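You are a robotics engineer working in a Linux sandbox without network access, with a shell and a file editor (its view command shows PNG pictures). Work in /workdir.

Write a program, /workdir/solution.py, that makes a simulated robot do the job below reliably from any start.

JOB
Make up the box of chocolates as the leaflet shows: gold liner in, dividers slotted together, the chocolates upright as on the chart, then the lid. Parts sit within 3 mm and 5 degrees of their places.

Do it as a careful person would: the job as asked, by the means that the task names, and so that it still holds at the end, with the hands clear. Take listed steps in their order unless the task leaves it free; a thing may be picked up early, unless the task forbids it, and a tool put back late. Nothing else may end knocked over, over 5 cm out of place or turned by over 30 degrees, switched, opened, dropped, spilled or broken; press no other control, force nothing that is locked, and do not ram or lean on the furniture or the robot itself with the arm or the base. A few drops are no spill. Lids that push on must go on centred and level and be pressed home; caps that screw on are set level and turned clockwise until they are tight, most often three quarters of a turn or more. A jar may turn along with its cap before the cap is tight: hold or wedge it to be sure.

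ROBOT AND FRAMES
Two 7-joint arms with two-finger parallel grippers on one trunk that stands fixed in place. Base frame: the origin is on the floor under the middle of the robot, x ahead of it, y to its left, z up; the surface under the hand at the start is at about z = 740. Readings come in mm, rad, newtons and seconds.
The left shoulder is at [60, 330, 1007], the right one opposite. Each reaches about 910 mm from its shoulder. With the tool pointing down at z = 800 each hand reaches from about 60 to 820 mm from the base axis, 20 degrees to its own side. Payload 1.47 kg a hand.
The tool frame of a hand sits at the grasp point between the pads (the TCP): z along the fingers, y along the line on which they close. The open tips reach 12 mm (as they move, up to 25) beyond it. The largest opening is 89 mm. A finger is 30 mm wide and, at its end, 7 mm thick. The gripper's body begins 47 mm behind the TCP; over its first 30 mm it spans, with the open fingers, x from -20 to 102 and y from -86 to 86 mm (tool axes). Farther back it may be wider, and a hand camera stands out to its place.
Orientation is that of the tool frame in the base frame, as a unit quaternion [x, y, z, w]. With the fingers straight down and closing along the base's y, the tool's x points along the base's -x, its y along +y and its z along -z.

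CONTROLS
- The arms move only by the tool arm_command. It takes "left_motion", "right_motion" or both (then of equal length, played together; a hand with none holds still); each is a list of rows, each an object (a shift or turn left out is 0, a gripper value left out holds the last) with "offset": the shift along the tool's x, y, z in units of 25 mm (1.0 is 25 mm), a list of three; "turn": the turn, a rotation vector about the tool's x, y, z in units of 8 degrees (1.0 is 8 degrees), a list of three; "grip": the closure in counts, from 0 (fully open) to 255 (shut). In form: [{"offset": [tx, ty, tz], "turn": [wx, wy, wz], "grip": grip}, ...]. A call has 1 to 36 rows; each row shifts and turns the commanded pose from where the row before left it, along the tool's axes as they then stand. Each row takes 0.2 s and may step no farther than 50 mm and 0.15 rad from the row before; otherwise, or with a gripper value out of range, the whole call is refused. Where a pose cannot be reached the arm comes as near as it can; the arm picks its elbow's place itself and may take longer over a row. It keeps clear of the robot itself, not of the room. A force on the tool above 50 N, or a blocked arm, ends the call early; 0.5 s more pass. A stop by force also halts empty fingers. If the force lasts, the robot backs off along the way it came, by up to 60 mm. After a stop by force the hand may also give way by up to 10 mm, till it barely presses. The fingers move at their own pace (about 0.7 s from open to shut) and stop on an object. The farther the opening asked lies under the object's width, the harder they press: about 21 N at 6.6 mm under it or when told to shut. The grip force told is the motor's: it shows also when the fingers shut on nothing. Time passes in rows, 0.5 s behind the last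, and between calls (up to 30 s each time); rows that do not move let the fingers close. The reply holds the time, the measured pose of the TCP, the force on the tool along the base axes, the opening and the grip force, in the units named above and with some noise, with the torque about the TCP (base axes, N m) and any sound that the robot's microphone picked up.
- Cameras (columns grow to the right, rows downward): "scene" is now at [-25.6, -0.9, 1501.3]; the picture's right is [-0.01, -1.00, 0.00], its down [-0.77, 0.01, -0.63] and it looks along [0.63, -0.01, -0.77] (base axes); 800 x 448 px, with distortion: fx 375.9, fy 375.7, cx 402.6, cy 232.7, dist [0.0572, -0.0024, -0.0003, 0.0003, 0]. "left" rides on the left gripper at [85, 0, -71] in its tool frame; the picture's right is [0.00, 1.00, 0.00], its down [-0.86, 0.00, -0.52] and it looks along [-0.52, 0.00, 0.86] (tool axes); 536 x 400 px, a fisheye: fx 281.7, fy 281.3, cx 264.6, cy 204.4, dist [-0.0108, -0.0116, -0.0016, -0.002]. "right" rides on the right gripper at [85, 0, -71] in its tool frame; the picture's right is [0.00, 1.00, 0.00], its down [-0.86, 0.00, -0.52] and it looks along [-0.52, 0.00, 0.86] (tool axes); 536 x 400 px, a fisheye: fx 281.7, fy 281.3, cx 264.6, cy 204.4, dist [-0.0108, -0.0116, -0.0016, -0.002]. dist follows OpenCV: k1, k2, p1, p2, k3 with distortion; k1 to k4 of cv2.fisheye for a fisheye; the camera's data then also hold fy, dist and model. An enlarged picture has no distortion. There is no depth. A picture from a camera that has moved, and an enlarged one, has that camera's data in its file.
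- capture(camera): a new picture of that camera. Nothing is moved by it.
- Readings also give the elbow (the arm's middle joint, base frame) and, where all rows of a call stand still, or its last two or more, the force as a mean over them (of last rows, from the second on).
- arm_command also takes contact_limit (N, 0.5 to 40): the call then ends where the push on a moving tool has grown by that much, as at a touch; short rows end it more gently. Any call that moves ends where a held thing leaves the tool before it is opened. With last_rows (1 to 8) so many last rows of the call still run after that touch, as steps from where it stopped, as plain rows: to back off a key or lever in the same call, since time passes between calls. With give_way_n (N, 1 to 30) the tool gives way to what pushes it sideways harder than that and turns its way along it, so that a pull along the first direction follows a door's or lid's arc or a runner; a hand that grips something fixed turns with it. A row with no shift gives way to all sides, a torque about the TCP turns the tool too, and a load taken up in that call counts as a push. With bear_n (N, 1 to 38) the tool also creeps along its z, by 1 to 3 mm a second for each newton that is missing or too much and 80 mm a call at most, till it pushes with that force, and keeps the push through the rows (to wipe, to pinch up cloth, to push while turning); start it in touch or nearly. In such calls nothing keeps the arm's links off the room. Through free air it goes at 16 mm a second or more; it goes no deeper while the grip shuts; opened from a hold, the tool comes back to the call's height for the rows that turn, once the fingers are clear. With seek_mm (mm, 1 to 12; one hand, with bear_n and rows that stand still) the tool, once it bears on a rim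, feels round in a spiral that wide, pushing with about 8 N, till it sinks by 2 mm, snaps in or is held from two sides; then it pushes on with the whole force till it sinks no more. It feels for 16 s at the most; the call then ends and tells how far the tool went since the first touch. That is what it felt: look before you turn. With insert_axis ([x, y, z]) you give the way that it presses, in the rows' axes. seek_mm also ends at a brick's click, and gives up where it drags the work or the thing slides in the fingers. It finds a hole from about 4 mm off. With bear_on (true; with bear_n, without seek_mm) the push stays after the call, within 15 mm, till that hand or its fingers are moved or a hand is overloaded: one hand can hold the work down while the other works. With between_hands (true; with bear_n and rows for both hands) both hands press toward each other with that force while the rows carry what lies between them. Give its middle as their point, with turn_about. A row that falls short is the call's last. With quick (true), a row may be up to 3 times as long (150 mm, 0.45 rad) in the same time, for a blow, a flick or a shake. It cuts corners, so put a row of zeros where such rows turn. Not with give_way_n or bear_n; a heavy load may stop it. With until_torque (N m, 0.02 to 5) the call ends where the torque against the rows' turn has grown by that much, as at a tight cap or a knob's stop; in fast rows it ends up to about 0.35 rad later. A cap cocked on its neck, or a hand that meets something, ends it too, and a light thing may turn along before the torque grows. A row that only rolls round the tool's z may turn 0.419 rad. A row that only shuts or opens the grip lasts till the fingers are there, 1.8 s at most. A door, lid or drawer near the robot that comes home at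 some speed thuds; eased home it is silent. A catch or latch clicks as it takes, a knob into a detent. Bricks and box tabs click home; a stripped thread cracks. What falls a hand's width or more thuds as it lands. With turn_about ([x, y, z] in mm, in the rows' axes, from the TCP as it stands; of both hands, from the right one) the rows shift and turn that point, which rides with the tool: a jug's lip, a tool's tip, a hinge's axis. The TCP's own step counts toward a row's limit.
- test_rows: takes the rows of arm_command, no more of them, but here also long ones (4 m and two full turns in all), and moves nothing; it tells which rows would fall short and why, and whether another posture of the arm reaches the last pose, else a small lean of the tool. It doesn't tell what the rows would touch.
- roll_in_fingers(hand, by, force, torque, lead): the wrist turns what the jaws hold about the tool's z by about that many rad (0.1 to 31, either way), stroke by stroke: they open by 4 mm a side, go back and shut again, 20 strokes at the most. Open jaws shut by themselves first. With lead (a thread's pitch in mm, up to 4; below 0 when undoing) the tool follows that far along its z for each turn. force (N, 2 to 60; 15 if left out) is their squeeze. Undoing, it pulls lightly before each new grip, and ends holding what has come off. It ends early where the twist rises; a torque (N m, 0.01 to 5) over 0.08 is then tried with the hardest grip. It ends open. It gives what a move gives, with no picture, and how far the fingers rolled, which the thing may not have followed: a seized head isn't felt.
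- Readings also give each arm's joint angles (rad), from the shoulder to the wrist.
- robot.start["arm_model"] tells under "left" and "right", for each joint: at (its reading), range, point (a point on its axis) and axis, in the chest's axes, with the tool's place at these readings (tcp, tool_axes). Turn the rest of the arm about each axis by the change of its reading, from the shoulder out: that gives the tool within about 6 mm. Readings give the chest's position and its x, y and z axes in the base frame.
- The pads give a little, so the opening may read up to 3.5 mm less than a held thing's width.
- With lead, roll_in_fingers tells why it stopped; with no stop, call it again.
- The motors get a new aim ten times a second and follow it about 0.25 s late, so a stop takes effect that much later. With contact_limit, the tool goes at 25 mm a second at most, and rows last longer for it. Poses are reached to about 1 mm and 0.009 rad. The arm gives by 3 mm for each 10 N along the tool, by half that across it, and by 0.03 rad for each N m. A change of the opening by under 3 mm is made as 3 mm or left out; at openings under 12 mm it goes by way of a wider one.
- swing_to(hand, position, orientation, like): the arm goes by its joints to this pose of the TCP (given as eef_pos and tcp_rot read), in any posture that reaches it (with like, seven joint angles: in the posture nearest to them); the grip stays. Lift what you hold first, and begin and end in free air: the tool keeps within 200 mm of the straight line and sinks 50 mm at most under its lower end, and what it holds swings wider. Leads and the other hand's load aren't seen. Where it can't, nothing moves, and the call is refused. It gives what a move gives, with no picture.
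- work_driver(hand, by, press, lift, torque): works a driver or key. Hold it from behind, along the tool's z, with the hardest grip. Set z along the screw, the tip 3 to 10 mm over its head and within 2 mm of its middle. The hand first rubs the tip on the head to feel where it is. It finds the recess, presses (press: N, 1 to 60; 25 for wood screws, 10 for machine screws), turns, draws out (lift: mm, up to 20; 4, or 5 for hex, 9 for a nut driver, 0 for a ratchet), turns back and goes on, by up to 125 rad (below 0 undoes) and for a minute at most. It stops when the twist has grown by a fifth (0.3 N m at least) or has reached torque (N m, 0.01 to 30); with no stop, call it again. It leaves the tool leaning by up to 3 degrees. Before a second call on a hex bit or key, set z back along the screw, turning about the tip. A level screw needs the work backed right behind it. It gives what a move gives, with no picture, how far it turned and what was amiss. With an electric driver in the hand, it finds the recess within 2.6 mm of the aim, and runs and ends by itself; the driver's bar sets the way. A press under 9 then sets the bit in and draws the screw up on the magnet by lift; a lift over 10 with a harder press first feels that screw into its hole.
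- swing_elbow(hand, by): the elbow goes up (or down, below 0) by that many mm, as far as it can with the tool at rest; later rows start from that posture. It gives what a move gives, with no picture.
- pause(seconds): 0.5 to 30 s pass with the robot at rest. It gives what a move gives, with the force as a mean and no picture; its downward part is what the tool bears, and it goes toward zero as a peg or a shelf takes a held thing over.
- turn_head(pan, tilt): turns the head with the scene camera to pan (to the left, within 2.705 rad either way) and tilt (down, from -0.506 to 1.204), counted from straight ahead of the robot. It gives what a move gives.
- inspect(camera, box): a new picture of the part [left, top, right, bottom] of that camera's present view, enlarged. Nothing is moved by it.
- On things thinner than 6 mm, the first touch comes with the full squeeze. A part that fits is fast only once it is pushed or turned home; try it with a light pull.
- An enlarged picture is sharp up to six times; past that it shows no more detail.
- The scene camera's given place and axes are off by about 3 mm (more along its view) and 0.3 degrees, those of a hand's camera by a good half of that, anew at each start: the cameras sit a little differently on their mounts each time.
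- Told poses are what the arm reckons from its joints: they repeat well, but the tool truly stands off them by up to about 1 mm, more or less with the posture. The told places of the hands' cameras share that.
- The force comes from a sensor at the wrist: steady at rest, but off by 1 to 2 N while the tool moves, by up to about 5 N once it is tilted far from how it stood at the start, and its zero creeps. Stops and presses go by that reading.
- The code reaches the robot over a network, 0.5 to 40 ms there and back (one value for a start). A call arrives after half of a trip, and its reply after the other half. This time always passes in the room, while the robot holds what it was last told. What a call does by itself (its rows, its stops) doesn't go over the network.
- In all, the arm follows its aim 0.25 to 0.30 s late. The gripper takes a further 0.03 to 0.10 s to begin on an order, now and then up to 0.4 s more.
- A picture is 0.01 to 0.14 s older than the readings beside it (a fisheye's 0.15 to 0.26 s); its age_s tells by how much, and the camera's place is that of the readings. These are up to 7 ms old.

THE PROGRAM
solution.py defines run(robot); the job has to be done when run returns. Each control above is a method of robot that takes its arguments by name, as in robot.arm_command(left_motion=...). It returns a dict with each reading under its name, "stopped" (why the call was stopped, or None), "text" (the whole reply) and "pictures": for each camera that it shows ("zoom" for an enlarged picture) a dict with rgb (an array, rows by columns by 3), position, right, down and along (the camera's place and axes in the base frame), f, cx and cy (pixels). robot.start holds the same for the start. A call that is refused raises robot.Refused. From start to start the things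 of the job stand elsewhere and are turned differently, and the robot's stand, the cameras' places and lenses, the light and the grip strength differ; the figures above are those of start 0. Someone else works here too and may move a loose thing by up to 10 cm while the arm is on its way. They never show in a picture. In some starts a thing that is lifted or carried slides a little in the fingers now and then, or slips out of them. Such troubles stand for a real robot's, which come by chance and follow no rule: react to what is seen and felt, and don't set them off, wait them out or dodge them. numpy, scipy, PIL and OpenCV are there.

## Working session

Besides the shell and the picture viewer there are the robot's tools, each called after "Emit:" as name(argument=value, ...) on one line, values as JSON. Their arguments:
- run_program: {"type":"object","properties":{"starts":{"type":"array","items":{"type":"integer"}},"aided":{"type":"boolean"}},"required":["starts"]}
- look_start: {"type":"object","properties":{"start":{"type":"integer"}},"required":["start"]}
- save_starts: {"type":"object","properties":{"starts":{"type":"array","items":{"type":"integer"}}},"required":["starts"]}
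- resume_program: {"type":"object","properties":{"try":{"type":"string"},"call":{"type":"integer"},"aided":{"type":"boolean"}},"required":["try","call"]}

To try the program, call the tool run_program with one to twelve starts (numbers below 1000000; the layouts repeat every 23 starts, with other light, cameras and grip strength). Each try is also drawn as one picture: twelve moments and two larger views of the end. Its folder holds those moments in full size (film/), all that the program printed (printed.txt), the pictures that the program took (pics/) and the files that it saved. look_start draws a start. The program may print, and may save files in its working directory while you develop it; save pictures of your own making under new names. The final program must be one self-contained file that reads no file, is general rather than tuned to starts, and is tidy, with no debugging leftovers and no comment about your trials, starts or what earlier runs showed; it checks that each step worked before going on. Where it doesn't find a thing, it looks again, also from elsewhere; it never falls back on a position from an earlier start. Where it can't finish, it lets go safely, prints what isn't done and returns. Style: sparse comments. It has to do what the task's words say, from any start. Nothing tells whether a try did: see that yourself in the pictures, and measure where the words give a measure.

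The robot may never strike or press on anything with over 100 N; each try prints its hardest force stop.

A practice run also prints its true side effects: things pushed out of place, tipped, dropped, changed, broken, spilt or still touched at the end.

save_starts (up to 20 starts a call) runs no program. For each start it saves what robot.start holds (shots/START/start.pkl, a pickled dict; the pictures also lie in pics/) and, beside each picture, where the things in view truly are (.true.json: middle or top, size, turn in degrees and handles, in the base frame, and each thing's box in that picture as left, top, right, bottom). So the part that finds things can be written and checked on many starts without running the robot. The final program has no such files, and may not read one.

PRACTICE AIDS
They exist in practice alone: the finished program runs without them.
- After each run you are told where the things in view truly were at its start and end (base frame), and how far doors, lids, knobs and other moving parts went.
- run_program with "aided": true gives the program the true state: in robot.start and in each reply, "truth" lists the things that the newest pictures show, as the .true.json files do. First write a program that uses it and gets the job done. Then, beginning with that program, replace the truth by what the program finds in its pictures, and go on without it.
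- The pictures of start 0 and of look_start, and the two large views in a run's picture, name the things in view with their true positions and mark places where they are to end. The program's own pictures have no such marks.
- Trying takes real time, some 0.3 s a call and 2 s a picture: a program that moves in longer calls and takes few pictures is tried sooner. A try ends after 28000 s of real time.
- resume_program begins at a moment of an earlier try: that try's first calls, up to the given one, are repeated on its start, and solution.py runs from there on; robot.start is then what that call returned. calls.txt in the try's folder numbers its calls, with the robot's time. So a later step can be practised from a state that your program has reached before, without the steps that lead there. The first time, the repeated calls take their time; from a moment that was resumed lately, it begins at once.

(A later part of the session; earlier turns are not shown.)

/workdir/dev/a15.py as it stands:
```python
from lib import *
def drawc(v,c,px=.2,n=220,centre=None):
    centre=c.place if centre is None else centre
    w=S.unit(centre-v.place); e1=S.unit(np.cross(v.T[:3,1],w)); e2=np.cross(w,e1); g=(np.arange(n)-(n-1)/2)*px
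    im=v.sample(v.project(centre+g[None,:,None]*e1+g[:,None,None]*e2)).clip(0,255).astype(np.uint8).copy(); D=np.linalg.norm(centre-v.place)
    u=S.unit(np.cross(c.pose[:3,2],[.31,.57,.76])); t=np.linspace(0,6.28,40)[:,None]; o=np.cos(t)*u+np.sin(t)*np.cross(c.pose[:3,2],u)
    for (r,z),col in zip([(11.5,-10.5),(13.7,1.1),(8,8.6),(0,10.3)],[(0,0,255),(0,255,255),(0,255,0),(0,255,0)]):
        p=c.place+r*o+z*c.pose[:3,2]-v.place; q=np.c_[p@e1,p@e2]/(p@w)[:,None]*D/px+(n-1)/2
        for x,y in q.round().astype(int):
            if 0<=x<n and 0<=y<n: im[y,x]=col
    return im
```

```bash
cd /workdir; sed -n '/^  34[0-9] pack_ch\|^  35[0-9] pack_ch\|^  33[0-9] pack_ch/,/^  6[3-9]/p' runs/036_start122/log.txt | grep -v "fit #.*see_\|trim\|elbow\|  stock\|fit.*take_stock" | cut -c1-200 | head -90; sed -n '/^  959/,$p' runs/036_start109/log.txt | grep -v "fit #.*see_\|trim\|elbow\|  stock" | cut -c1-200 | head -20
```

```text
  351 pack_chocolate chocolate [490.35  -3.12 750.71]
  354    fit #50 locate gold foil [490.1   -3.29 749.46] [-0.25 -0.17 -1.25] tilt 10 q 4.16
  354    fit #51 locate gold foil [490.4   -3.16 750.49] [-0.08  0.4  -0.01] tilt 0 q 3.97
  357    fit #52 locate gold foil [489.81  -3.91 750.18] [-0.6  -0.74 -0.31] tilt 1 q 4.54
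  357    fit #53 locate gold foil [490.05  -3.85 750.5 ] [ 0.07 -0.04  0.  ] tilt 0 q 4.53
  357    fit #54 locate gold foil [490.16  -3.6  750.37] [ 0.11  0.26 -0.13] tilt 3 q 4.22
  357    fit #55 locate gold foil [490.19  -3.59 750.5 ] [-0.04 -0.03 -0.  ] tilt 0 q 4.18
  363    stop right stopped in row 13 (right hand): the force on the tool changed by as much as was asked; the commanded pose now  [490.8  -3.4 776.4] F [-0.2  0.1  1. ] w 40.0
  363   TROUBLE the fingers met something at the chocolate
  373 look_round 12 box [385.16   0.84 740.36] [ 0.02 -0.07 90.34] board [695.13 -18.91 739.99] [ 0.01  0.   -0.02]
  373 take_stock
  382 pack_chocolate chocolate [479.25  40.79 750.39]
  388    fit #58 locate None [477.59  39.77 750.24] [-1.66 -1.02 -0.15] tilt 164 q 5.57
  388    fit #59 locate None [477.64  39.66 750.51] [ 0.01 -0.02  0.01] tilt 164 q 5.55
  393    fit #60 locate None [477.58  39.76 751.08] [-0.06  0.09  0.58] tilt 173 q 4.96
  393    fit #61 locate None [477.36  40.05 750.87] [-0.23  0.29 -0.22] tilt 178 q 5.12
  401    fit #62 locate white [477.39  39.97 751.04] [ 0.03 -0.07  0.17] tilt 24 q 2.21
  401    fit #63 locate white [478.23  40.31 750.5 ] [0.98 0.41 0.  ] tilt 0 q 1.2
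  401    fit #64 locate None [477.77  40.27 750.28] [-0.46 -0.04 -0.22] tilt 177 q 2.88
  401    fit #65 locate None [477.62  40.32 750.5 ] [-0.21  0.03 -0.  ] tilt 177 q 2.87
  412    fit #66 locate None [477.43  39.39 750.82] [-0.19 -0.93  0.33] tilt 172 q 4.99
  412    fit #67 locate None [477.52  39.63 751.39] [0.1  0.23 0.56] tilt 177 q 5.1
  420    fit #68 locate white [478.24  39.91 751.97] [0.72 0.28 0.58] tilt 21 q 1.48
  420   TROUBLE a chocolate is not where it was
  432 look_round 12 box [385.85   1.13 740.47] [-0.07 -0.13 90.46] board [695.13 -18.91 739.99] [ 0.01  0.   -0.02]
  432 take_stock
  441 pack_chocolate chocolate [490.62  -3.05 750.35]
  448    fit #71 locate gold foil [490.64  -4.41 750.73] [ 0.02 -1.37  0.37] tilt 6 q 3.96
  448    fit #72 locate gold foil [490.94  -3.99 750.5 ] [0.21 0.38 0.  ] tilt 0 q 3.91
  452    fit #73 locate gold foil [491.8   -3.79 750.18] [ 0.85  0.2  -0.33] tilt 1 q 4.67
  452    fit #74 locate gold foil [491.81  -4.04 750.51] [ 0.01 -0.07  0.01] tilt 0 q 4.66
  452    fit #75 locate gold foil [491.74  -3.57 749.75] [-0.06  0.48 -0.75] tilt 5 q 4.27
  452    fit #76 locate gold foil [491.56  -4.04 750.49] [-0.19 -0.02 -0.01] tilt 0 q 4.16
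  460    stop left stopped in row 3 (left hand): the held thing left the tool; the commanded pose is now the measured one [491.7  -4.6 794.5] F [-0.5  0.5  0.5] w 23.0
  460   TROUBLE the chocolate slipped in the fingers
  471 look_round 12 box [385.99   1.06 740.33] [-0.09 -0.21 90.48] board [695.13 -18.91 739.99] [ 0.01  0.   -0.02]
  471 take_stock
  487    scan #79 24 s [(None, [479.0, 41.0, 752.0], 129, 4.6), ('gold foil', [494.0, -4.0, 754.0], 4, 4.4)]
  487 pack_chocolate chocolate [479.17  40.84 752.14]
  515    fit #80 locate white [475.39  40.98 752.59] [-3.77  0.14  0.45] tilt 18 q 3.47
  515    fit #81 locate white [472.87  42.05 750.48] [-1.68  0.5  -0.02] tilt 0 q 2.07
  518    fit #82 locate None [475.76  38.9  750.66] [ 2.89 -3.16  0.17] tilt 128 q 4.61
  518    fit #83 locate None [476.9   39.8  750.93] [1.14 0.91 0.27] tilt 179 q 3.83
  534    fit #84 locate white [477.7   39.9  751.17] [0.8  0.09 0.24] tilt 23 q 2.11
  534    fit #85 locate white [478.52  40.14 750.51] [1.   0.31 0.01] tilt 0 q 1.03
  534    fit #86 locate white [477.59  39.69 750.83] [-0.94 -0.44  0.31] tilt 25 q 1.68
  534   TROUBLE a chocolate is not where it was
  548 look_round 12 box [385.8    1.13 740.34] [-0.08 -0.16 90.43] board [695.13 -18.91 739.99] [ 0.01  0.   -0.02]
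  548 take_stock
  564    scan #89 23 s [('dark', [477.0, 40.0, 753.0], 16, 4.2)]
  564 pack_chocolate chocolate [477.41  40.44 753.31]
  586    fit #90 locate None [478.67  39.16 752.87] [ 1.26 -1.28 -0.44] tilt 160 q 4.95
  589    fit #91 locate None [479.1   40.23 752.94] [0.43 1.07 0.07] tilt 167 q 4.52
  589    fit #92 locate None [478.36  39.82 752.38] [-0.74 -0.41 -0.57] tilt 176 q 4.61
  598    fit #93 locate white [478.12  39.81 752.3 ] [-0.24 -0.   -0.08] tilt 22 q 1.58
  598   TROUBLE a chocolate is not where it was
  612 look_round 12 box [385.71   0.75 740.87] [-0.09 -0.26 90.45] board [695.13 -18.91 739.99] [ 0.01  0.   -0.02]
  612 take_stock
  628    scan #96 26 s [('dark', [477.0, 40.0, 753.0], 21, 4.4)]
  628 pack_chocolate chocolate [493.55  -3.3  750.32]
  656    fit #97 locate gold foil [495.11  -4.03 751.01] [ 1.56 -0.72  0.7 ] tilt 19 q 4.32
  959    fit #183 pack_chocolate dark [ 476.19 -140.86  755.3 ] [-0.1   0.91 -0.  ] tilt 0 q 3.66
  959   landed [-0.1   0.91 -0.  ] [ 0.01 -0.1   0.  ] dark 3.66
  959 search
  964    scan #184 17 s []
  985    scan #185 17 s []
 1004    scan #186 16 s [('white', [546.0, 321.0, 757.0], 10, 3.4)]
 1004 pack_chocolate chocolate [546.38 321.02 756.92]
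 1023    fit #187 locate white [545.54 320.56 756.79] [-0.83 -0.46 -0.13] tilt 10 q 3.33
 1023    fit #188 locate white [546.02 319.77 758.34] [-0.13 -0.41 -0.01] tilt 1 q 3.3
 1026    fit #189 locate white [546.27 320.22 758.55] [0.24 0.45 0.21] tilt 5 q 2.88
 1026    fit #190 locate white [546.2  320.18 758.34] [ 0.07 -0.04  0.  ] tilt 0 q 2.84
 1026    fit #191 locate white [545.96 320.16 758.03] [-0.24 -0.02 -0.32] tilt 5 q 3.11
 1026    fit #192 locate white [546.05 319.97 758.35] [-0.1  -0.19  0.01] tilt 1 q 3.0
 1034   picked left w 26.7 N 10.4 split [ 0.   -0.    0.    0.02] stretch 411 turn None
 1048   release [-0.  -0.3 12.9] [  0.34  -0.57 -90.12]
 1050    fit #195 pack_chocolate white [ 392.89 -100.4   756.72] [-0.01  0.17  0.01] tilt 1 q 5.13
 1050   landed [-0.01  0.17  0.01] [-0.28  0.41  0.  ] white 5.13
 1050 take_stock
 1059    fit #197 take_stock raspberry [ 391.9  -142.75  755.6 ] [-0.22 -0.1   0.  ] tilt 0 q 4.09
 1059 fit_lid
```

```bash
cd /workdir; cat src/b_sweet.py src/b_table.py; cat dev/f2.py dev/fv.py
```

```text
# ---------------------------------------------------------------- the pose and kind of a chocolate

# Colours as (log red/green, log green/blue, log brightness beside its surroundings), with their spreads.
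BROWN, CREAM = ((0.27, 0.25, -0.72), (0.11, 0.12, 0.36)), ((0.13, 0.25, 0.15), (0.08, 0.11, 0.3))
DOMES = {'raspberry': (((1.05, 0.03, 0.0), (0.22, 0.14, 0.4)), 0.1), 'white': (CREAM, 0.0),
         'green tea': (((-0.1, 0.75, -0.1), (0.11, 0.17, 0.4)), 0.0), 'dark': (BROWN, 0.3),
         'gold foil': (((0.3, 1.0, 0.0), (0.11, 0.24, 0.5)), 0.05),
         'strawberry': (((0.52, -0.06, 0.1), (0.13, 0.13, 0.35)), 0.2)}
KINDS = list(DOMES)
HEIGHT = 21.0
FAINT_EDGE, RARE_COLOUR = 0.06, 0.4


def hues(rgb):
    light = np.log(rgb + 12)
    return np.stack([light[..., 0] - light[..., 1], light[..., 1] - light[..., 2], light.max(-1)], -1)


def density(colours, middle, spread):
    return np.exp(-0.5 * (((colours - np.float32(middle)) / np.float32(spread)) ** 2).sum(-1)) / (15.75 * np.prod(spread))


def density_like(colours, samples):
    """How common each colour is among the samples, or among these in shadow."""
    cell = np.array([0.028, 0.028, 0.12])
    counts = np.zeros((72, 72, 32))
    index = np.clip((colours.reshape(-1, 3) + [0.4, 0.5, 2.4]) / cell, 0, np.array(counts.shape) - 1)
    for shade, share in ((0, 0.6), (3, 0.27), (5, 0.13)):
        at = np.maximum(np.rint(index[samples.ravel()]).astype(int) - [0, 0, shade], 0)
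        np.add.at(counts, tuple(at.T), share / max(len(at), 1) / cell.prod())
    return ndimage.map_coordinates(ndimage.gaussian_filter(counts, 1.0), index.T, order=1).reshape(samples.shape)


@functools.cache
def outlines(depth):
    """For each angle (3 degrees apart) between a chocolate's axis and the way to the camera, as complex numbers:
    its whole outline, that of the part in front (dome or cup), and where the second stands apart from the first."""
    circle = np.exp(2j * np.pi * np.arange(40) / 40)
    cup = [(11.5, -10.5), (14.0, 1.1)]
    dome = [(12.85 * np.cos(a), 2.5 + 7.8 * np.sin(a)) for a in np.radians(np.arange(-10, 90, 10))]

    def hull(rings, a):
        r, z = np.array(rings).T[..., None]
        x, y = r * circle.real, r * circle.imag
        p = (x * np.cos(a) + z * np.sin(a) + 1j * y) * depth / (depth + x * np.sin(a) - z * np.cos(a))
        p = p.ravel()[cv2.convexHull(np.float32([p.real.ravel(), p.imag.ravel()]).T.copy(), returnPoints=False)[:, 0]]
        p = np.append(p, p[0])
        way = np.append(0, np.cumsum(abs(np.diff(p))))
        return np.interp(np.linspace(0, way[-1], 48, endpoint=False), way, p)

    angles = np.radians(np.arange(0, 181, 3))
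    whole = np.array([hull(cup + dome, a) for a in angles])
    front = np.array([hull(dome if a < np.pi / 2 else cup, a) for a in angles])
    side = unit_complex(np.roll(whole, -1, 1) - whole)[:, None]
    inside = ((front[:, :, None] - whole[:, None]) * side.conj()).imag.min(2)
    return whole, front, np.clip(inside / 1.5, 0, 1)


def unit_complex(z):
    return z / np.maximum(abs(z), 1e-9)


class Patch:
    """The part of a picture round a chocolate, seen straight on, with its edges and colours."""
    PIXEL, SIZE = 0.4, 140

    def __init__(self, view, centre):
        self.place, self.depth = view.place, np.linalg.norm(centre - view.place)
        along = unit(centre - view.place)
        right = unit(np.cross(view.T[:3, 1], along))
        self.axes = np.stack([right, np.cross(along, right), along], 1)
        grid = (np.arange(self.SIZE) - (self.SIZE - 1) / 2) * self.PIXEL
        points = centre + grid[None, :, None] * right + grid[:, None, None] * self.axes[:, 1]
        uv = view.project(points)
        scale = view.f / self.depth
        rgb = view.sample(uv, cv2.GaussianBlur(view.rgb, (0, 0), max(0.5, 0.2 * scale)))
        seen = view.inside(uv, 0) & ~np.kron(view.hidden(points[1::4, 1::4], 1.0), np.ones((4, 4), bool))
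        colours, radius = hues(rgb), np.hypot(grid[:, None], grid)
        self.share = view.inside(uv, 0)[radius < 16].mean()
        around = seen & (abs(radius - 23) < 4)
        colours[..., 2] -= np.median(colours[around, 2]) if around.any() else 5.0
        cream = density(colours, *CREAM)
        parts = [density(colours, *BROWN)]
        parts += [density(colours, *colour) * (1 - trim) + cream * trim for colour, trim in DOMES.values()]
        gy, gx = np.gradient(cv2.GaussianBlur(np.log(rgb + 12), (0, 0), 1.0), axis=(0, 1))
        steep = (gx * gx + gy * gy).sum(-1)
        weight = seen / (steep + (FAINT_EDGE * min(1.0, 0.3 * scale + 0.2)) ** 2)
        self.lines = np.float32(np.stack([(gx * gx - gy * gy).sum(-1) * weight, 2 * (gx * gy).sum(-1) * weight, seen], -1))
        ground = np.minimum(density_like(colours, around), 20)[..., None]
        odds = np.log((np.stack(parts, -1) + RARE_COLOUR) / (ground + RARE_COLOUR))
        odds[..., 1 + KINDS.index('dark')] += 2.5 * (np.minimum(steep * weight, 0.8) - 0.45)
        self.sums = np.float32(np.cumsum(odds * seen[..., None], 1) - odds * seen[..., None] / 2) * self.PIXEL
        self.outlines = outlines(round(1.1 ** round(np.log(self.depth) / np.log(1.1))))

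    def blur(self, mm):
        self.maps = [cv2.GaussianBlur(self.lines, (0, 0), mm / self.PIXEL) * np.float32([1 + mm, 1 + mm, 1]),
                     self.sums[..., :4].copy(), self.sums[..., 4:].copy()]

    def trace(self, line):
        """Along a closed line: how well each piece lies on an edge, and the sums of the odds within it."""
        step = (np.roll(line, -1, 1) - np.roll(line, 1, 1)) / 2
        uv = np.float32(np.stack([line.real, line.imag], -1) / self.PIXEL + (self.SIZE - 1) / 2)
        lines, *sums = [cv2.remap(m, uv, None, cv2.INTER_LINEAR, borderMode=cv2.BORDER_REPLICATE) for m in self.maps]
        across = -step ** 2 / abs(step)
        on = across.real * lines[..., 0] + across.imag * lines[..., 1] - 0.3 * abs(step) * lines[..., 2]
        return on, np.einsum('ij,ijk->ik', step.imag, np.concatenate(sums, -1))

    def score(self, centres, axes):
        """For each pose: how well it lies on the edges, and how well the colours suit each kind."""
        c, a = (centres - self.place) @ self.axes, axes @ self.axes
        facing = -(a * unit(c)).sum(1)
        a = a + facing[:, None] * unit(c)
        index = np.rint(np.degrees(np.arccos(np.clip(facing, -1, 1))) / 3).astype(int)
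        turn, middle = [(v * self.depth / c[:, 2])[:, None] for v in (unit_complex(a[:, 0] + 1j * a[:, 1]), c[:, 0] + 1j * c[:, 1])]
        whole, front, apart = (table[index] for table in self.outlines)
        (outer, whole), (inner, front) = self.trace(middle + turn * whole), self.trace(middle + turn * front)
        colour = np.where(index[:, None] < 30, front[:, 1:] + (whole - front)[:, :1], front[:, :1] + (whole - front)[:, 1:])
        return (outer.sum(1) + (inner * apart).sum(1)) / 90, colour / 600


class Chocolate(Thing):
    def __init__(self, centre, axis=Z, kind=None, quality=0.0):
        super().__init__(SWEET, pose(centre, unit(np.cross(Z, axis) + 1e-9 * X) * angle(Z, axis)), 'chocolate')
        self.kind, self.quality = kind, quality


def fit_chocolate(views, centre, spread, axis=None, lean=0.2, count=700):
    """Fits a chocolate near centre (spread: mm along x, y, z); with no axis given it may lie any way."""
    patches = [Patch(view, centre) for view in views if view.inside(view.project(centre), -15 * view.f / view.local(centre)[2])]
    if not patches:
        return Chocolate(centre)
    shown = max(sum(patch.share for patch in patches), 0.8)
    spread = np.array(spread, float)
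    centres = centre + RANDOM.normal(size=(2 * count, 3)) * spread
    if axis is None:
        axes = unit(RANDOM.normal(size=centres.shape) + 3 * Z * (RANDOM.random((2 * count, 1)) < 0.3))
    else:
        axes = unit(axis + lean * RANDOM.normal(size=centres.shape))
    for blur, keep in ((1.5, 60), (1.1, 40), (0.8, 25), (0.5, 15), (0.35, 10), (0.3, 6), (0.3, 1)):
        for patch in patches:
            patch.blur(blur)
        edge, colour = (np.sum(v, 0) / shown for v in zip(*[patch.score(centres, axes) for patch in patches]))
        value = 3 * edge + colour.max(1)
        prior = 0.02 * (((centres - centre) / spread) ** 2).sum(1)
        if axis is not None:
            prior += 0.04 * (1 - axes @ axis) / lean ** 2
        best = np.argsort(prior - value)[:keep]
        if keep > 1:
            parents = np.concatenate([best, RANDOM.choice(best, count)])
            noise = RANDOM.normal(size=(2, len(parents), 3)) * RANDOM.random((len(parents), 1)) * blur
            noise[:, :keep] = 0
            centres = centres[parents] + noise[0] * np.minimum(spread, [1.5, 1.5, 2.5])
            axes = unit(axes[parents] + noise[1] * min(lean, 0.25) * 1.5)
    i = best[0]
    second, first = np.sort(colour[i])[-2:]
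    return Chocolate(centres[i], axes[i], KINDS[colour[i].argmax()] if first - second > 0.15 else None, value[i])


def distinct(fits, least, eye):
    """The good fits, without those that lie in line with a better one as seen from the eye."""
    found = []
    for sweet in sorted(fits, key=lambda sweet: -sweet.quality):
        sight = unit(sweet.place - eye)
        if sweet.quality > least and all(np.linalg.norm(np.cross(other.place - eye, sight)) > 19 for other in found):
            found.append(sweet)
    return found


# ---------------------------------------------------------------- the table, seen from the head

def band(value, lo, hi, soft=0.06):
    return np.clip(np.minimum(value - lo, hi - value) / soft + 0.5, 0, 1)


def match(image, pattern, reach, yaws):
    """Where and at what yaw a pattern (a function of its own x and y) lies best on a map."""
    image = cv2.resize(np.float32(image), None, fx=0.5, fy=0.5, interpolation=cv2.INTER_AREA)
    u, v = np.mgrid[-reach:reach + 1:4, -reach:reach + 1:4]
    best = (-np.inf,)
    for yaw in yaws:
        kernel = np.float32(pattern(u * np.cos(yaw) + v * np.sin(yaw), v * np.cos(yaw) - u * np.sin(yaw)))
        response = cv2.filter2D(image, -1, kernel / np.maximum(kernel, 0).sum(), borderType=cv2.BORDER_CONSTANT)
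        i, j = np.unravel_index(response.argmax(), response.shape)
        best = max(best, (response[i, j], i, j, yaw))
    return MAP[2 * best[1], 2 * best[2]] + [1, 1, 0], best[3], best[0]


def oblong(length, width, border):
    def pattern(x, y):
        beyond = np.maximum(abs(x) - length / 2, abs(y) - width / 2)
        return np.where(beyond < 0, 1.0, -1.5 * (beyond < border))
    return pattern


def ribboned(x, y):
    return np.where(np.minimum(abs(x), abs(y)) < 4.5, -5.0, 1.0) * (abs(x) < 88) * (abs(y) < 66)


def barred(count):
    def pattern(x, y):
        bars = np.cos((y / 15 + count - 1) * np.pi) * (abs(y) < 15 * count + 8)
        return (bars - 0.3 * (abs(abs(y) - 15 * count - 15) < 6)) * (abs(x) < 60)
    return pattern


def smooth(image, mm):
    return cv2.GaussianBlur(np.float32(image), (0, 0), mm / CELL)


class Survey:
    """A map of the table made from enlarged pictures of the head's camera."""

    def __init__(self, views):
        self.views, self.eye = views, views[0].place
        self.rgb, best = np.zeros(MAP.shape, np.float32), np.zeros(MAP.shape[:2])
        for view in views:
            uv = view.project(MAP)
            margin = np.minimum(uv, view.size - 1 - uv).min(-1)
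            rgb, shared = view.sample(uv, cv2.GaussianBlur(view.rgb, (0, 0), 1.0)), (margin > 0) & (best > 0)
            if shared.sum() > 100:
                rgb *= np.median((self.rgb[shared] + 1) / (rgb[shared] + 1), 0)
            self.rgb[margin > best], best = rgb[margin > best], np.maximum(best, margin)
        self.colours = hues(self.rgb)
        self.colours -= np.median(self.colours[(best > 0) & (abs(self.colours[..., :2]).max(-1) < 0.25)], 0)
        self.red, self.yellow, self.light = np.moveaxis(self.colours, -1, 0)
        self.grey = band(self.red, -0.17, 0.11) * band(self.yellow, -0.25, 0.19)
        self.open = best > 12

    def seen_at(self, point, z):
        """The place of something at height z that shows at this point of the map."""
        return self.eye + (point - self.eye) * (z - self.eye[2]) / (point[2] - self.eye[2])

    def on_map(self, point):
        return self.seen_at(point, MAP[0, 0, 2])

    def covered(self, things, grow=0.0):
        mask = np.zeros(MAP[::2, ::2].shape[:2], bool)
        for thing in things:
            outline = apply(thing.pose, corners(thing.shape.lo - grow, thing.shape.hi + grow))
            outline = self.eye + (outline - self.eye) * (MAP[0, 0, 2] - self.eye[2]) / (outline[:, 2:] - self.eye[2])
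            outline = np.int32(np.rint((outline[:, 1::-1] - MAP[0, 0, 1::-1]) / CELL / 2))
            mask |= cv2.fillConvexPoly(np.zeros(mask.shape, np.uint8), cv2.convexHull(outline), 1) > 0
        return mask.repeat(2, 0).repeat(2, 1)

    def find_board(self):
        wood = band(self.red, 0.09, 0.36) * band(self.yellow, 0.17, 0.55)
        point, yaw, score = match(wood - self.grey, oblong(344, 860, 24), 520, np.radians(np.arange(-9, 10, 1.5)))
        if score < 0.5:
            raise Trouble("the wooden board doesn't show")
        T = pose(self.seen_at(point, TABLE + 6) - 6 * Z, yaw * Z)
        return fit(self.views, BOARD, T, [4, 4, 4, 0.005, 0.005, 0.01])[0]

    def furnish(self, board):
        """Adds the board, the chart on it and the leaflet that leans behind it."""
        self.board, self.leaflet = Thing(BOARD, board), Thing(LEAFLET, board @ pose(184 * X, 0.58 * Y))
        self.ground = np.maximum(self.board.top(), TABLE)
        paper = self.grey * ndimage.binary_erosion(self.covered([self.board]), iterations=4)
        point, yaw, score = match(paper, oblong(*(CHART.hi - CHART.lo)[:2], 10), 128, np.radians(np.arange(0, 180, 3)))
        if score > 0.3:
            self.ground = np.maximum(self.ground, Thing(CHART, pose(self.seen_at(point, TABLE + 10), yaw * Z)).top())
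        self.open &= ~self.covered([Thing(LEAFLET, self.leaflet.pose @ pose(35 * Z))])

    def clutter(self, things):
        """A map of heights for all that is neither bare table nor one of the things."""
        other = (smooth(self.grey, 2) < 0.5) & ~self.covered([self.board, self.leaflet], 8) & ~self.covered(things, 8)
        other = ndimage.grey_opening(ndimage.grey_closing(other | ~self.open & ~self.covered([self.leaflet]), 9), 5)
        depth = CELL * ndimage.distance_transform_edt(other)
        return np.maximum.reduce([self.ground, self.leaflet.top(), other * (TABLE + np.minimum(10 + 1.5 * depth, 45))])

    def rests(self, shape, point, yaw, ground):
        """The poses in which a flat-bottomed thing may lie there; over an edge it may tip or not."""
        spots = np.stack(np.meshgrid(*[np.linspace(shape.lo[i], shape.hi[i], 25) for i in (0, 1)], 0), -1).reshape(-1, 3)
        ground, planes = ground[cells(apply(pose(point, yaw * Z), spots))], []
        for weight in (0 * X, 25 * X, -25 * X, 25 * Y, -25 * Y):
            plane = optimize.linprog(weight + Z, -(spots + Z), -ground, bounds=(None, None)).x
            if all(abs(plane - other)[:2].max() > 0.02 for other in planes):
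                planes.append(plane)
        return [pose([*point[:2], c], yaw * Z) @ pose(turn=[b, -a, 0]) for a, b, c in planes]

    def find(self, shape, beside=(), over=()):
        """The pose of the box, the liner or the lid, which may lie over other things; None if it doesn't show."""
        if shape is LINER:
            image = band(self.yellow, 0.6, 2, 0.12) * band(self.red, 0.08, 0.55)
        else:
            image = band(self.red, 0.72, 2, 0.2)
        if shape is BOX:
            image = ndimage.grey_opening(image, 9) - 2 * (ndimage.grey_closing(image, 17) - image)
        size = shape.hi - shape.lo
        pattern = ribboned if shape is LID else oblong(size[0] + 4, size[1] + 4, 12)
        point, yaw, score = match(image * self.open * ~self.covered(beside), pattern, 132, np.radians(np.arange(0, 180, 3)))
        fits, rise = [], 20 if shape is LID else size[2] / 2
        for ground in [self.ground] + [np.maximum(self.ground, thing.top()) for thing in over]:
            for T in self.rests(shape, self.seen_at(point, TABLE + 6 + rise), yaw, ground):
                T[:2, 3] = self.seen_at(point, T[2, 3] + rise)[:2]
                fits.append(fit(self.views, shape, T, [4, 4, 0.5, 0.006, 0.006, 0.04]))
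        T, quality = max(fits, key=lambda result: result[1])
        if quality < 0.6:
            fits.append(sure_fit(self.views, shape, T, [3, 3, 2, 0.04, 0.04, 0.03]))
        T, quality = max(fits, key=lambda result: result[1])
        return T if score > 0.35 and quality > 0.5 else None

    def find_rack(self, count=3, beside=()):
        """The pose amid the so many pink dividers in the rack; the white ones lie along its y."""
        pink = band(self.red, 0.33, 0.85, 0.1) * band(self.yellow, -0.4, 0.12, 0.1)
        point, yaw, score = match(pink * self.open * ~self.covered(beside), barred(count), 92, np.radians(np.arange(0, 180, 3)))
        line = np.outer(np.arange(-78, 79, 2), X) + 60 * Y
        T = min((pose(point, turn * Z) for turn in (yaw, yaw + np.pi)), key=lambda T: self.yellow[cells(apply(T, line))].mean())
        T[:3, 3] = self.seen_at(point, self.ground[cells(point)] + 17) - 12 * Z
        return T if score > 0.4 else None

    def changes(self, before, gone, near):
        """Places, yaws and scores of straight edges that are new since a divider was taken from its place."""
        def edges(image):
            return np.linalg.norm(np.gradient(smooth(image, 1.5), axis=(0, 1)), axis=(0, -1))

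        def line(x, y):
            return np.exp(-y * y / 8) * np.where(abs(x) < half, 1.0, -1.0 * (abs(x) < half + 12))

        now, half = np.log(self.rgb + 12), gone.shape.hi[0]
        change = np.minimum(edges(now), edges(now - np.log(before.rgb + 12)))
        change = change / (change + 0.06) * self.open * ~self.covered([gone], 4) * (np.linalg.norm(MAP - near, axis=-1) < 330)
        for _ in range(3):
            point, yaw, score = match(change, line, 100, np.radians(np.arange(0, 180, 2)))
            yield point, yaw, score
            change *= ~self.covered([Thing(Shape([((-half, -22, 0), (half, 22, 1))]), pose(point, yaw * Z))])

    def blobs(self, things):
        """Places where a patch of a chocolate's colour and size has a dark cup on its near side."""
        coarse = np.uint8(np.clip(self.light[::2, ::2] * 70 + 128, 0, 255))
        light = self.light - (cv2.medianBlur(coarse, 15).repeat(2, 0).repeat(2, 1) - 128.0) / 70
        dark = np.clip(-2 * light - 0.4, 0, 1) * band(self.red, -0.1, 0.6, 0.2)
        cup = smooth(dark, 3)[cells(MAP + 17 * unit((self.eye - MAP) * [1, 1, 0]))]
        cup *= self.open & ~self.covered(things, 1)
        found, places = [], []
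        for kind, ((middle, spread), _) in DOMES.items():
            like = np.exp(-0.5 * (((self.colours[..., :2] + 0.05 - middle[:2]) / np.add(spread[:2], 0.08)) ** 2).sum(-1))
            like = smooth(like * (dark if kind == 'dark' else band(light, -0.05 if kind == 'white' else -0.6, 2, 0.4)), 6)
            value = cup * (like - (0.3 if kind == 'white' else 0.7) * smooth(like, 17))
            peaks = (value == ndimage.maximum_filter(value, 11)) & (value > 0.03)
            found += sorted(zip(value[peaks], map(tuple, MAP[peaks])), reverse=True)[:20]
        for _, point in sorted(found, reverse=True):
            if all(np.linalg.norm(point - other) > 9 for other in places):
                places.append(np.array(point))
        return places

    def find_chocolates(self, things):
        fits = []
        for point in self.blobs(things):
            centre = self.seen_at(point, self.ground[cells(point)] + 14) - 3.5 * Z
            view = max(self.views, key=lambda v: np.minimum(v.project(centre), v.size - v.project(centre)).min())
            fits.append(fit_chocolate([view], centre, [3, 3, 0.5], Z, 0.15, 200))
        return [Chocolate(sweet.place, Z, sweet.kind) for sweet in distinct(fits, 2.9, self.eye)]
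from fv import *
ims=[]
for a in sys.argv[1:]:
    run,n=a.split(':'); d=getfit(run,n); T=d['result'][0]
    ims+=[overlay(S,v,[(getattr(S,d['shape']),T)],1.5,d['others']) for v in d['views']]
sheet(ims,2,'/workdir/dev/m1.png')
# fv.py RUN n n n : overlay of logged fits
from a15 import *
def getfit(run,n):
    d=pickle.load(open(glob.glob(f'/workdir/runs/{run}*/fits/{n}.pkl')[0],'rb'))
    for v in d['views']: v['rgb']=cv2.imdecode(v['rgb'],1)
    d['views']=[vload(v) for v in d['views']]
    d['others']=[(getattr(S,s) if isinstance(s,str) else S.Shape(s),p,m) for s,p,m in d.get('others',[])]
    return d
if __name__=='__main__':
    ims=[]; big=False
    for n in sys.argv[2:]:
        d=getfit(sys.argv[1],n); T=d['result'][0]
        for v in d['views']:
            if d['shape']=='SWEET': im=drawc(v,S.Chocolate(T[:3,3],T[:3,2]),.25,240)
            else: im=overlay(S,v,[(getattr(S,d['shape']),T)],1,d['others']); big=True
            cv2.putText(im,n,(3,15),0,.5,(0,255,255),1); ims.append(im)
    sheet(ims,min(len(ims),3 if big else 6),'/workdir/dev/m1.png')
```

```bash
cd /workdir/dev; python3 fv.py 036_start122 58 60 62 64 66 68 80 82 84 90 91 93
```

```text
(no output)
```

View /workdir/dev/m1.png

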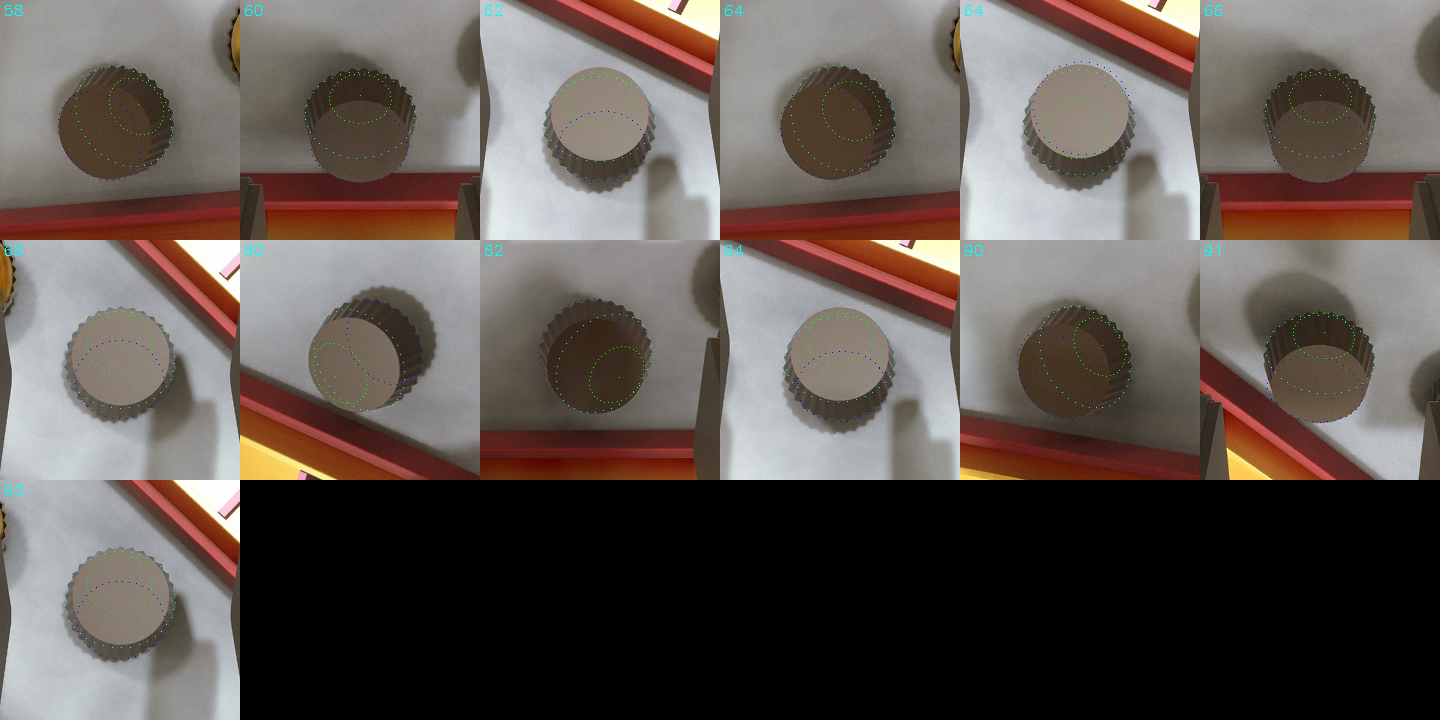

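```bash
cd /workdir; sed -n '/^  1[0-9][0-9] fit_divider/,/pack_choc/p' runs/036_start117/log.txt | grep -v "trim\|elbow\|  stock" | sed 's/stopped in row \([0-9]*\) ([a-z]* hand): the force on the tool changed by as much as was asked; the commanded[^[]*/touch \1 /' | cut -c1-150 | head -100; grep -B8 -A12 "TROUBLE the box" runs/036_start121/log.txt | cut -c1-170
```

```text
  104 fit_divider long divider [ 720.6  -334.86  752.94]
  114    fit #12 locate LONG [-5.74  0.38  0.38] [-0.1   0.08  0.17] q 0.93
  117    fit #13 locate LONG [ 0.11 -0.57  0.09] [ 0.63  0.03 -0.01] q 1.0
  117    fit #14 locate LONG [0.11 0.05 0.43] [-0.26 -0.01  0.02] q 0.92
  125   picked right w 1.9 N 24.5 split [ 0.   -0.    0.   -1.57] stretch 584 turn None
  135    fit #15 see_load LONG [-0.04 -0.12 -0.01] [-0.04  0.06 -0.05] q 1.0
  135    fit #16 see_base LINER [-0.5  -1.    1.47] [0.01 0.01 0.16] q 0.99
  136    fit #17 see_base LINER [-0.24  0.08  0.2 ] [-0.   -0.06 -0.01] q 0.97
  146    stop right touch 20 [ 473.2 -120.   781.1] F [0.3 0.  0.4] w 1.9
  146   lowered [ 0.01 -0.19  1.14] [ 0.03 -0.07 -0.06]
  150    fit #18 confirm LONG [-0.36  0.07  0.57] [ 0.17 -0.05 -0.02] q 0.98
  150   confirm [0.38 0.1  0.66] 0.98
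  150 fit_divider long divider [ 750.46 -329.25  752.94]
  161    fit #19 locate LONG [-0.03  0.43  0.36] [ 0.12  0.04 -0.01] q 0.96
  164    fit #20 locate LONG [-0.13 -0.9   0.19] [-1.22 -0.02 -0.02] q 1.0
  164    fit #21 locate LONG [ 0.04 -0.11  0.25] [-0.65  0.   -0.03] q 0.96
  173   picked right w 1.9 N 24.4 split [ 0.    0.03 -0.   -1.57] stretch 623 turn None
  182    fit #22 see_load LONG [ 0.37 -0.14 -0.22] [-0.04 -0.03 -0.06] q 1.0
  182    fit #23 see_base LINER [ 0.08  0.18 -0.08] [-0.03  0.01  0.04] q 0.99
  184    fit #24 see_base LINER [-0.2  -0.19  0.16] [-0.05  0.06 -0.01] q 0.98
  189    stop right touch 19 [ 431.2 -119.3  780.1] F [ 0.2 -0.2  0.1] w 1.9
  189   lowered [ 0.63 -0.41  1.38] [-0.29 -0.13 -0.  ]
  193    fit #25 confirm LONG [ 0.76 -0.33  0.91] [ 0.45 -0.3  -0.13] q 1.0
  193   confirm [0.76 0.65 1.36] 1.0
  193 fit_divider short divider [ 629.88 -329.39  752.94]
  202    fit #26 locate SHORT [0.81 1.03 0.02] [ 0.07 -0.01  0.3 ] q 1.0
  205    fit #27 locate SHORT [-0.86 -1.29  0.13] [0.52 0.08 0.02] q 1.0
  205    fit #28 locate SHORT [ 3.04 -0.6   2.83] [-2.26  0.06 -0.  ] q 0.87
  214   picked right w 1.9 N 23.8 split [ 0.    0.03 -0.   -1.56] stretch 502 turn None
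  220    fit #29 see_load SHORT [-2.2  -0.06 -0.08] [-0.04 -0.1  -0.07] q 1.0
  220    fit #30 see_base LINER [ 0.59  0.23 -0.14] [ 0.01 -0.08  0.02] q 0.95
  222    fit #31 see_base LINER [-0.07 -0.19 -0.1 ] [-0.05 -0.03  0.  ] q 0.91
  229    stop right touch 17 [ 454.4 -119.1  782.9] F [0.1 0.2 0.4] w 1.9
  229   lowered [0.04 0.38 3.37] [-0.14  0.18 -0.12]
  233    fit #32 confirm SHORT [-0.24  0.27  0.75] [ 0.28  0.22 -0.02] q 0.99
  233   confirm [0.3  0.25 0.99] 0.99
  233 fit_divider short divider [ 659.02 -332.15  752.94]
  241    fit #33 locate SHORT [-2.69  0.94  0.15] [-0.02  0.01  0.04] q 1.0
  244    fit #34 locate SHORT [-0.54 -0.16  0.09] [ 0.54  0.05 -0.05] q 1.0
  244    fit #35 locate SHORT [0.21 0.08 0.35] [-0.07 -0.06 -0.06] q 1.0
  252   picked right w 1.9 N 24.6 split [ 0.   -0.01  0.   -1.57] stretch 522 turn None
  258    fit #36 see_load SHORT [ 0.33 -0.07 -0.03] [-0.02 -0.15 -0.1 ] q 1.0
  258    fit #37 see_base LINER [0.22 0.22 0.14] [ 0.04 -0.03 -0.11] q 0.97
  261    fit #38 see_base LINER [ 0.07  0.17 -0.12] [-0.06 -0.02  0.02] q 0.95
  265    stop right touch 19 [ 450.5 -161.3  780. ] F [0.3 0.3 0.6] w 1.9
  265   lowered [-0.13  0.09  1.18] [ 0.18 -0.01 -0.23]
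  269    fit #39 confirm SHORT [-0.44 -0.8   4.08] [-3.66  0.64 -0.37] q 1.0
  269   confirm [1.21 0.45 4.82] 1.0
  269   TROUBLE the short divider doesn't sit right
  279 look_round 12 box [ 451.11 -118.67  739.78] [ 0.09 -0.25 89.87] board [744.88 -69.91 739.97] [-0.   -0.    0.01]
  279 fit_divider short divider [ 450.97 -161.93  749.46]
  290    fit #40 strip 14 s
  290   seek [ 448.79 -160.17  763.55] -0.06 0.77 -> [ 451.13 -160.62  756.23] [-0.19  0.45] 1.0
  304    fit #41 locate SHORT [ 0.11 -0.28  0.1 ] [ 0.96  0.02 -0.16] q 1.0
  307    fit #42 locate SHORT [ 0.07  0.07 -0.17] [ 0.67 -0.09 -0.02] q 1.0
  307    fit #43 locate SHORT [ 0.07 -0.    0.11] [-0.31 -0.07 -0.01] q 0.99
  317   picked right w 1.9 N 24.0 split [ 0.02 -0.01  0.   -0.41] stretch 348 turn None
  321    fit #44 see_load SHORT [-0.1  -0.07  0.19] [-0.04 -0.25 -0.05] q 1.0
  321    fit #45 see_base LINER [-0.08 -0.16 -0.16] [ 0.06 -0.01 -0.03] q 0.96
  323    fit #46 see_base LINER [0.11 0.21 0.3 ] [-0.02 -0.06 -0.07] q 0.93
  332    stop right touch 19 [ 451.3 -161.7  781.5] F [0.1 0.2 0.4] w 1.9
  332   lowered [ 0.34 -0.47  1.53] [-0.14 -0.12 -0.07]
  336    fit #47 confirm SHORT [ 0.13 -0.38  0.83] [-0.21  0.27  0.  ] q 0.95
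  336   confirm [0.39 0.22 1.12] 0.95
  336 fit_divider short divider [ 689.84 -328.92  752.94]
  344    fit #48 locate SHORT [0.08 0.16 0.03] [-0.1   0.    0.11] q 0.96
  346    fit #49 locate SHORT [ 0.1  -0.75  0.19] [0.77 0.08 0.11] q 1.0
  346    fit #50 locate SHORT [ 0.36 -0.41  1.56] [-1.72 -0.2   0.01] q 0.97
  354   picked right w 1.9 N 24.3 split [-0.    0.02  0.   -1.56] stretch 559 turn None
  361    fit #51 see_load SHORT [ 0.17 -0.06 -0.04] [-0.01 -0.16 -0.09] q 1.0
  361    fit #52 see_base LINER [-0.21 -0.3  -0.4 ] [-0.06  0.06  0.05] q 0.94
  363    fit #53 see_base LINER [0.17 0.12 0.2 ] [ 0.03 -0.03 -0.04] q 0.96
  372    stop right touch 18 [451.4 -77.  781.4] F [0.2 0.4 0.3] w 1.9
  372   lowered [-0.    0.46  1.99] [ 0.25  0.12 -0.27]
  376    fit #54 confirm SHORT [-0.36  0.94  0.63] [ 0.14  0.16 -0.1 ] q 1.0
  376   confirm [1.06 0.36 0.8 ] 1.0
  376 pack_chocolate chocolate [409.36   7.03 750.54]
   27 look_round 12 box [589.87  -0.95 747.48] [  0.25   0.24 167.54] board [694.74  30.13 740.  ] [ 0.   -0.    0.03]
   27 station_box
   40    fit #1 locate BOX [0.45 0.77 0.16] [-0.55  0.44 -0.42] q 0.98
   43    fit #2 locate BOX [1.18 2.06 0.03] [ 0.59 -0.08 -0.08] q 1.0
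   43    fit #3 locate BOX [-0.27 -0.57  3.07] [-2.4   0.52 -0.02] q 0.83
   52   TROUBLE the box is not in the fingers
   62 look_round 12 box [588.05  -2.84 750.71] [ -1.43  -3.07 166.99] board [694.74  30.13 740.  ] [ 0.   -0.    0.03]
   62 station_box
   72    fit #4 locate BOX [-1.17 -1.46 -3.62] [ 1.79 -0.51  0.24] q 0.96
   74    fit #5 locate BOX [0.53 0.8  0.24] [ 0.46 -0.05 -0.02] q 1.0
   74    fit #6 locate BOX [-0.15 -0.52  0.51] [-0.19  0.23 -0.01] q 0.96
   83   picked left w 2.8 N 25.9 split [ 0.   -0.01  0.    0.23] stretch 529 turn None
   84    fit #7 see_load BOX [-0.72  0.01  2.4 ] [ 1.71 -0.35  0.17] q 0.96
   90    stop left stopped in row 8 (left hand): the force on the tool changed by as much as was asked; the commanded pose now li [501.5 -25.5 771.6] F [0.2 0.  0.1] w 2.
   93 fit_liner
   94    elbow left [ 301.   322.1 1181.7] [ 245.1  255.1 1226.9] 1.5s 1.42 [0.265, 0.574, 0.469, 1.785, -0.298, 0.876, -0.698]
   98    fit #8 locate LINER [-1.22  0.94  1.62] [-0.04 -0.16 -0.33] q 0.95
  101    fit #9 locate LINER [-0.91  0.08 -1.21] [-0.1   0.15 -0.01] q 0.99
```

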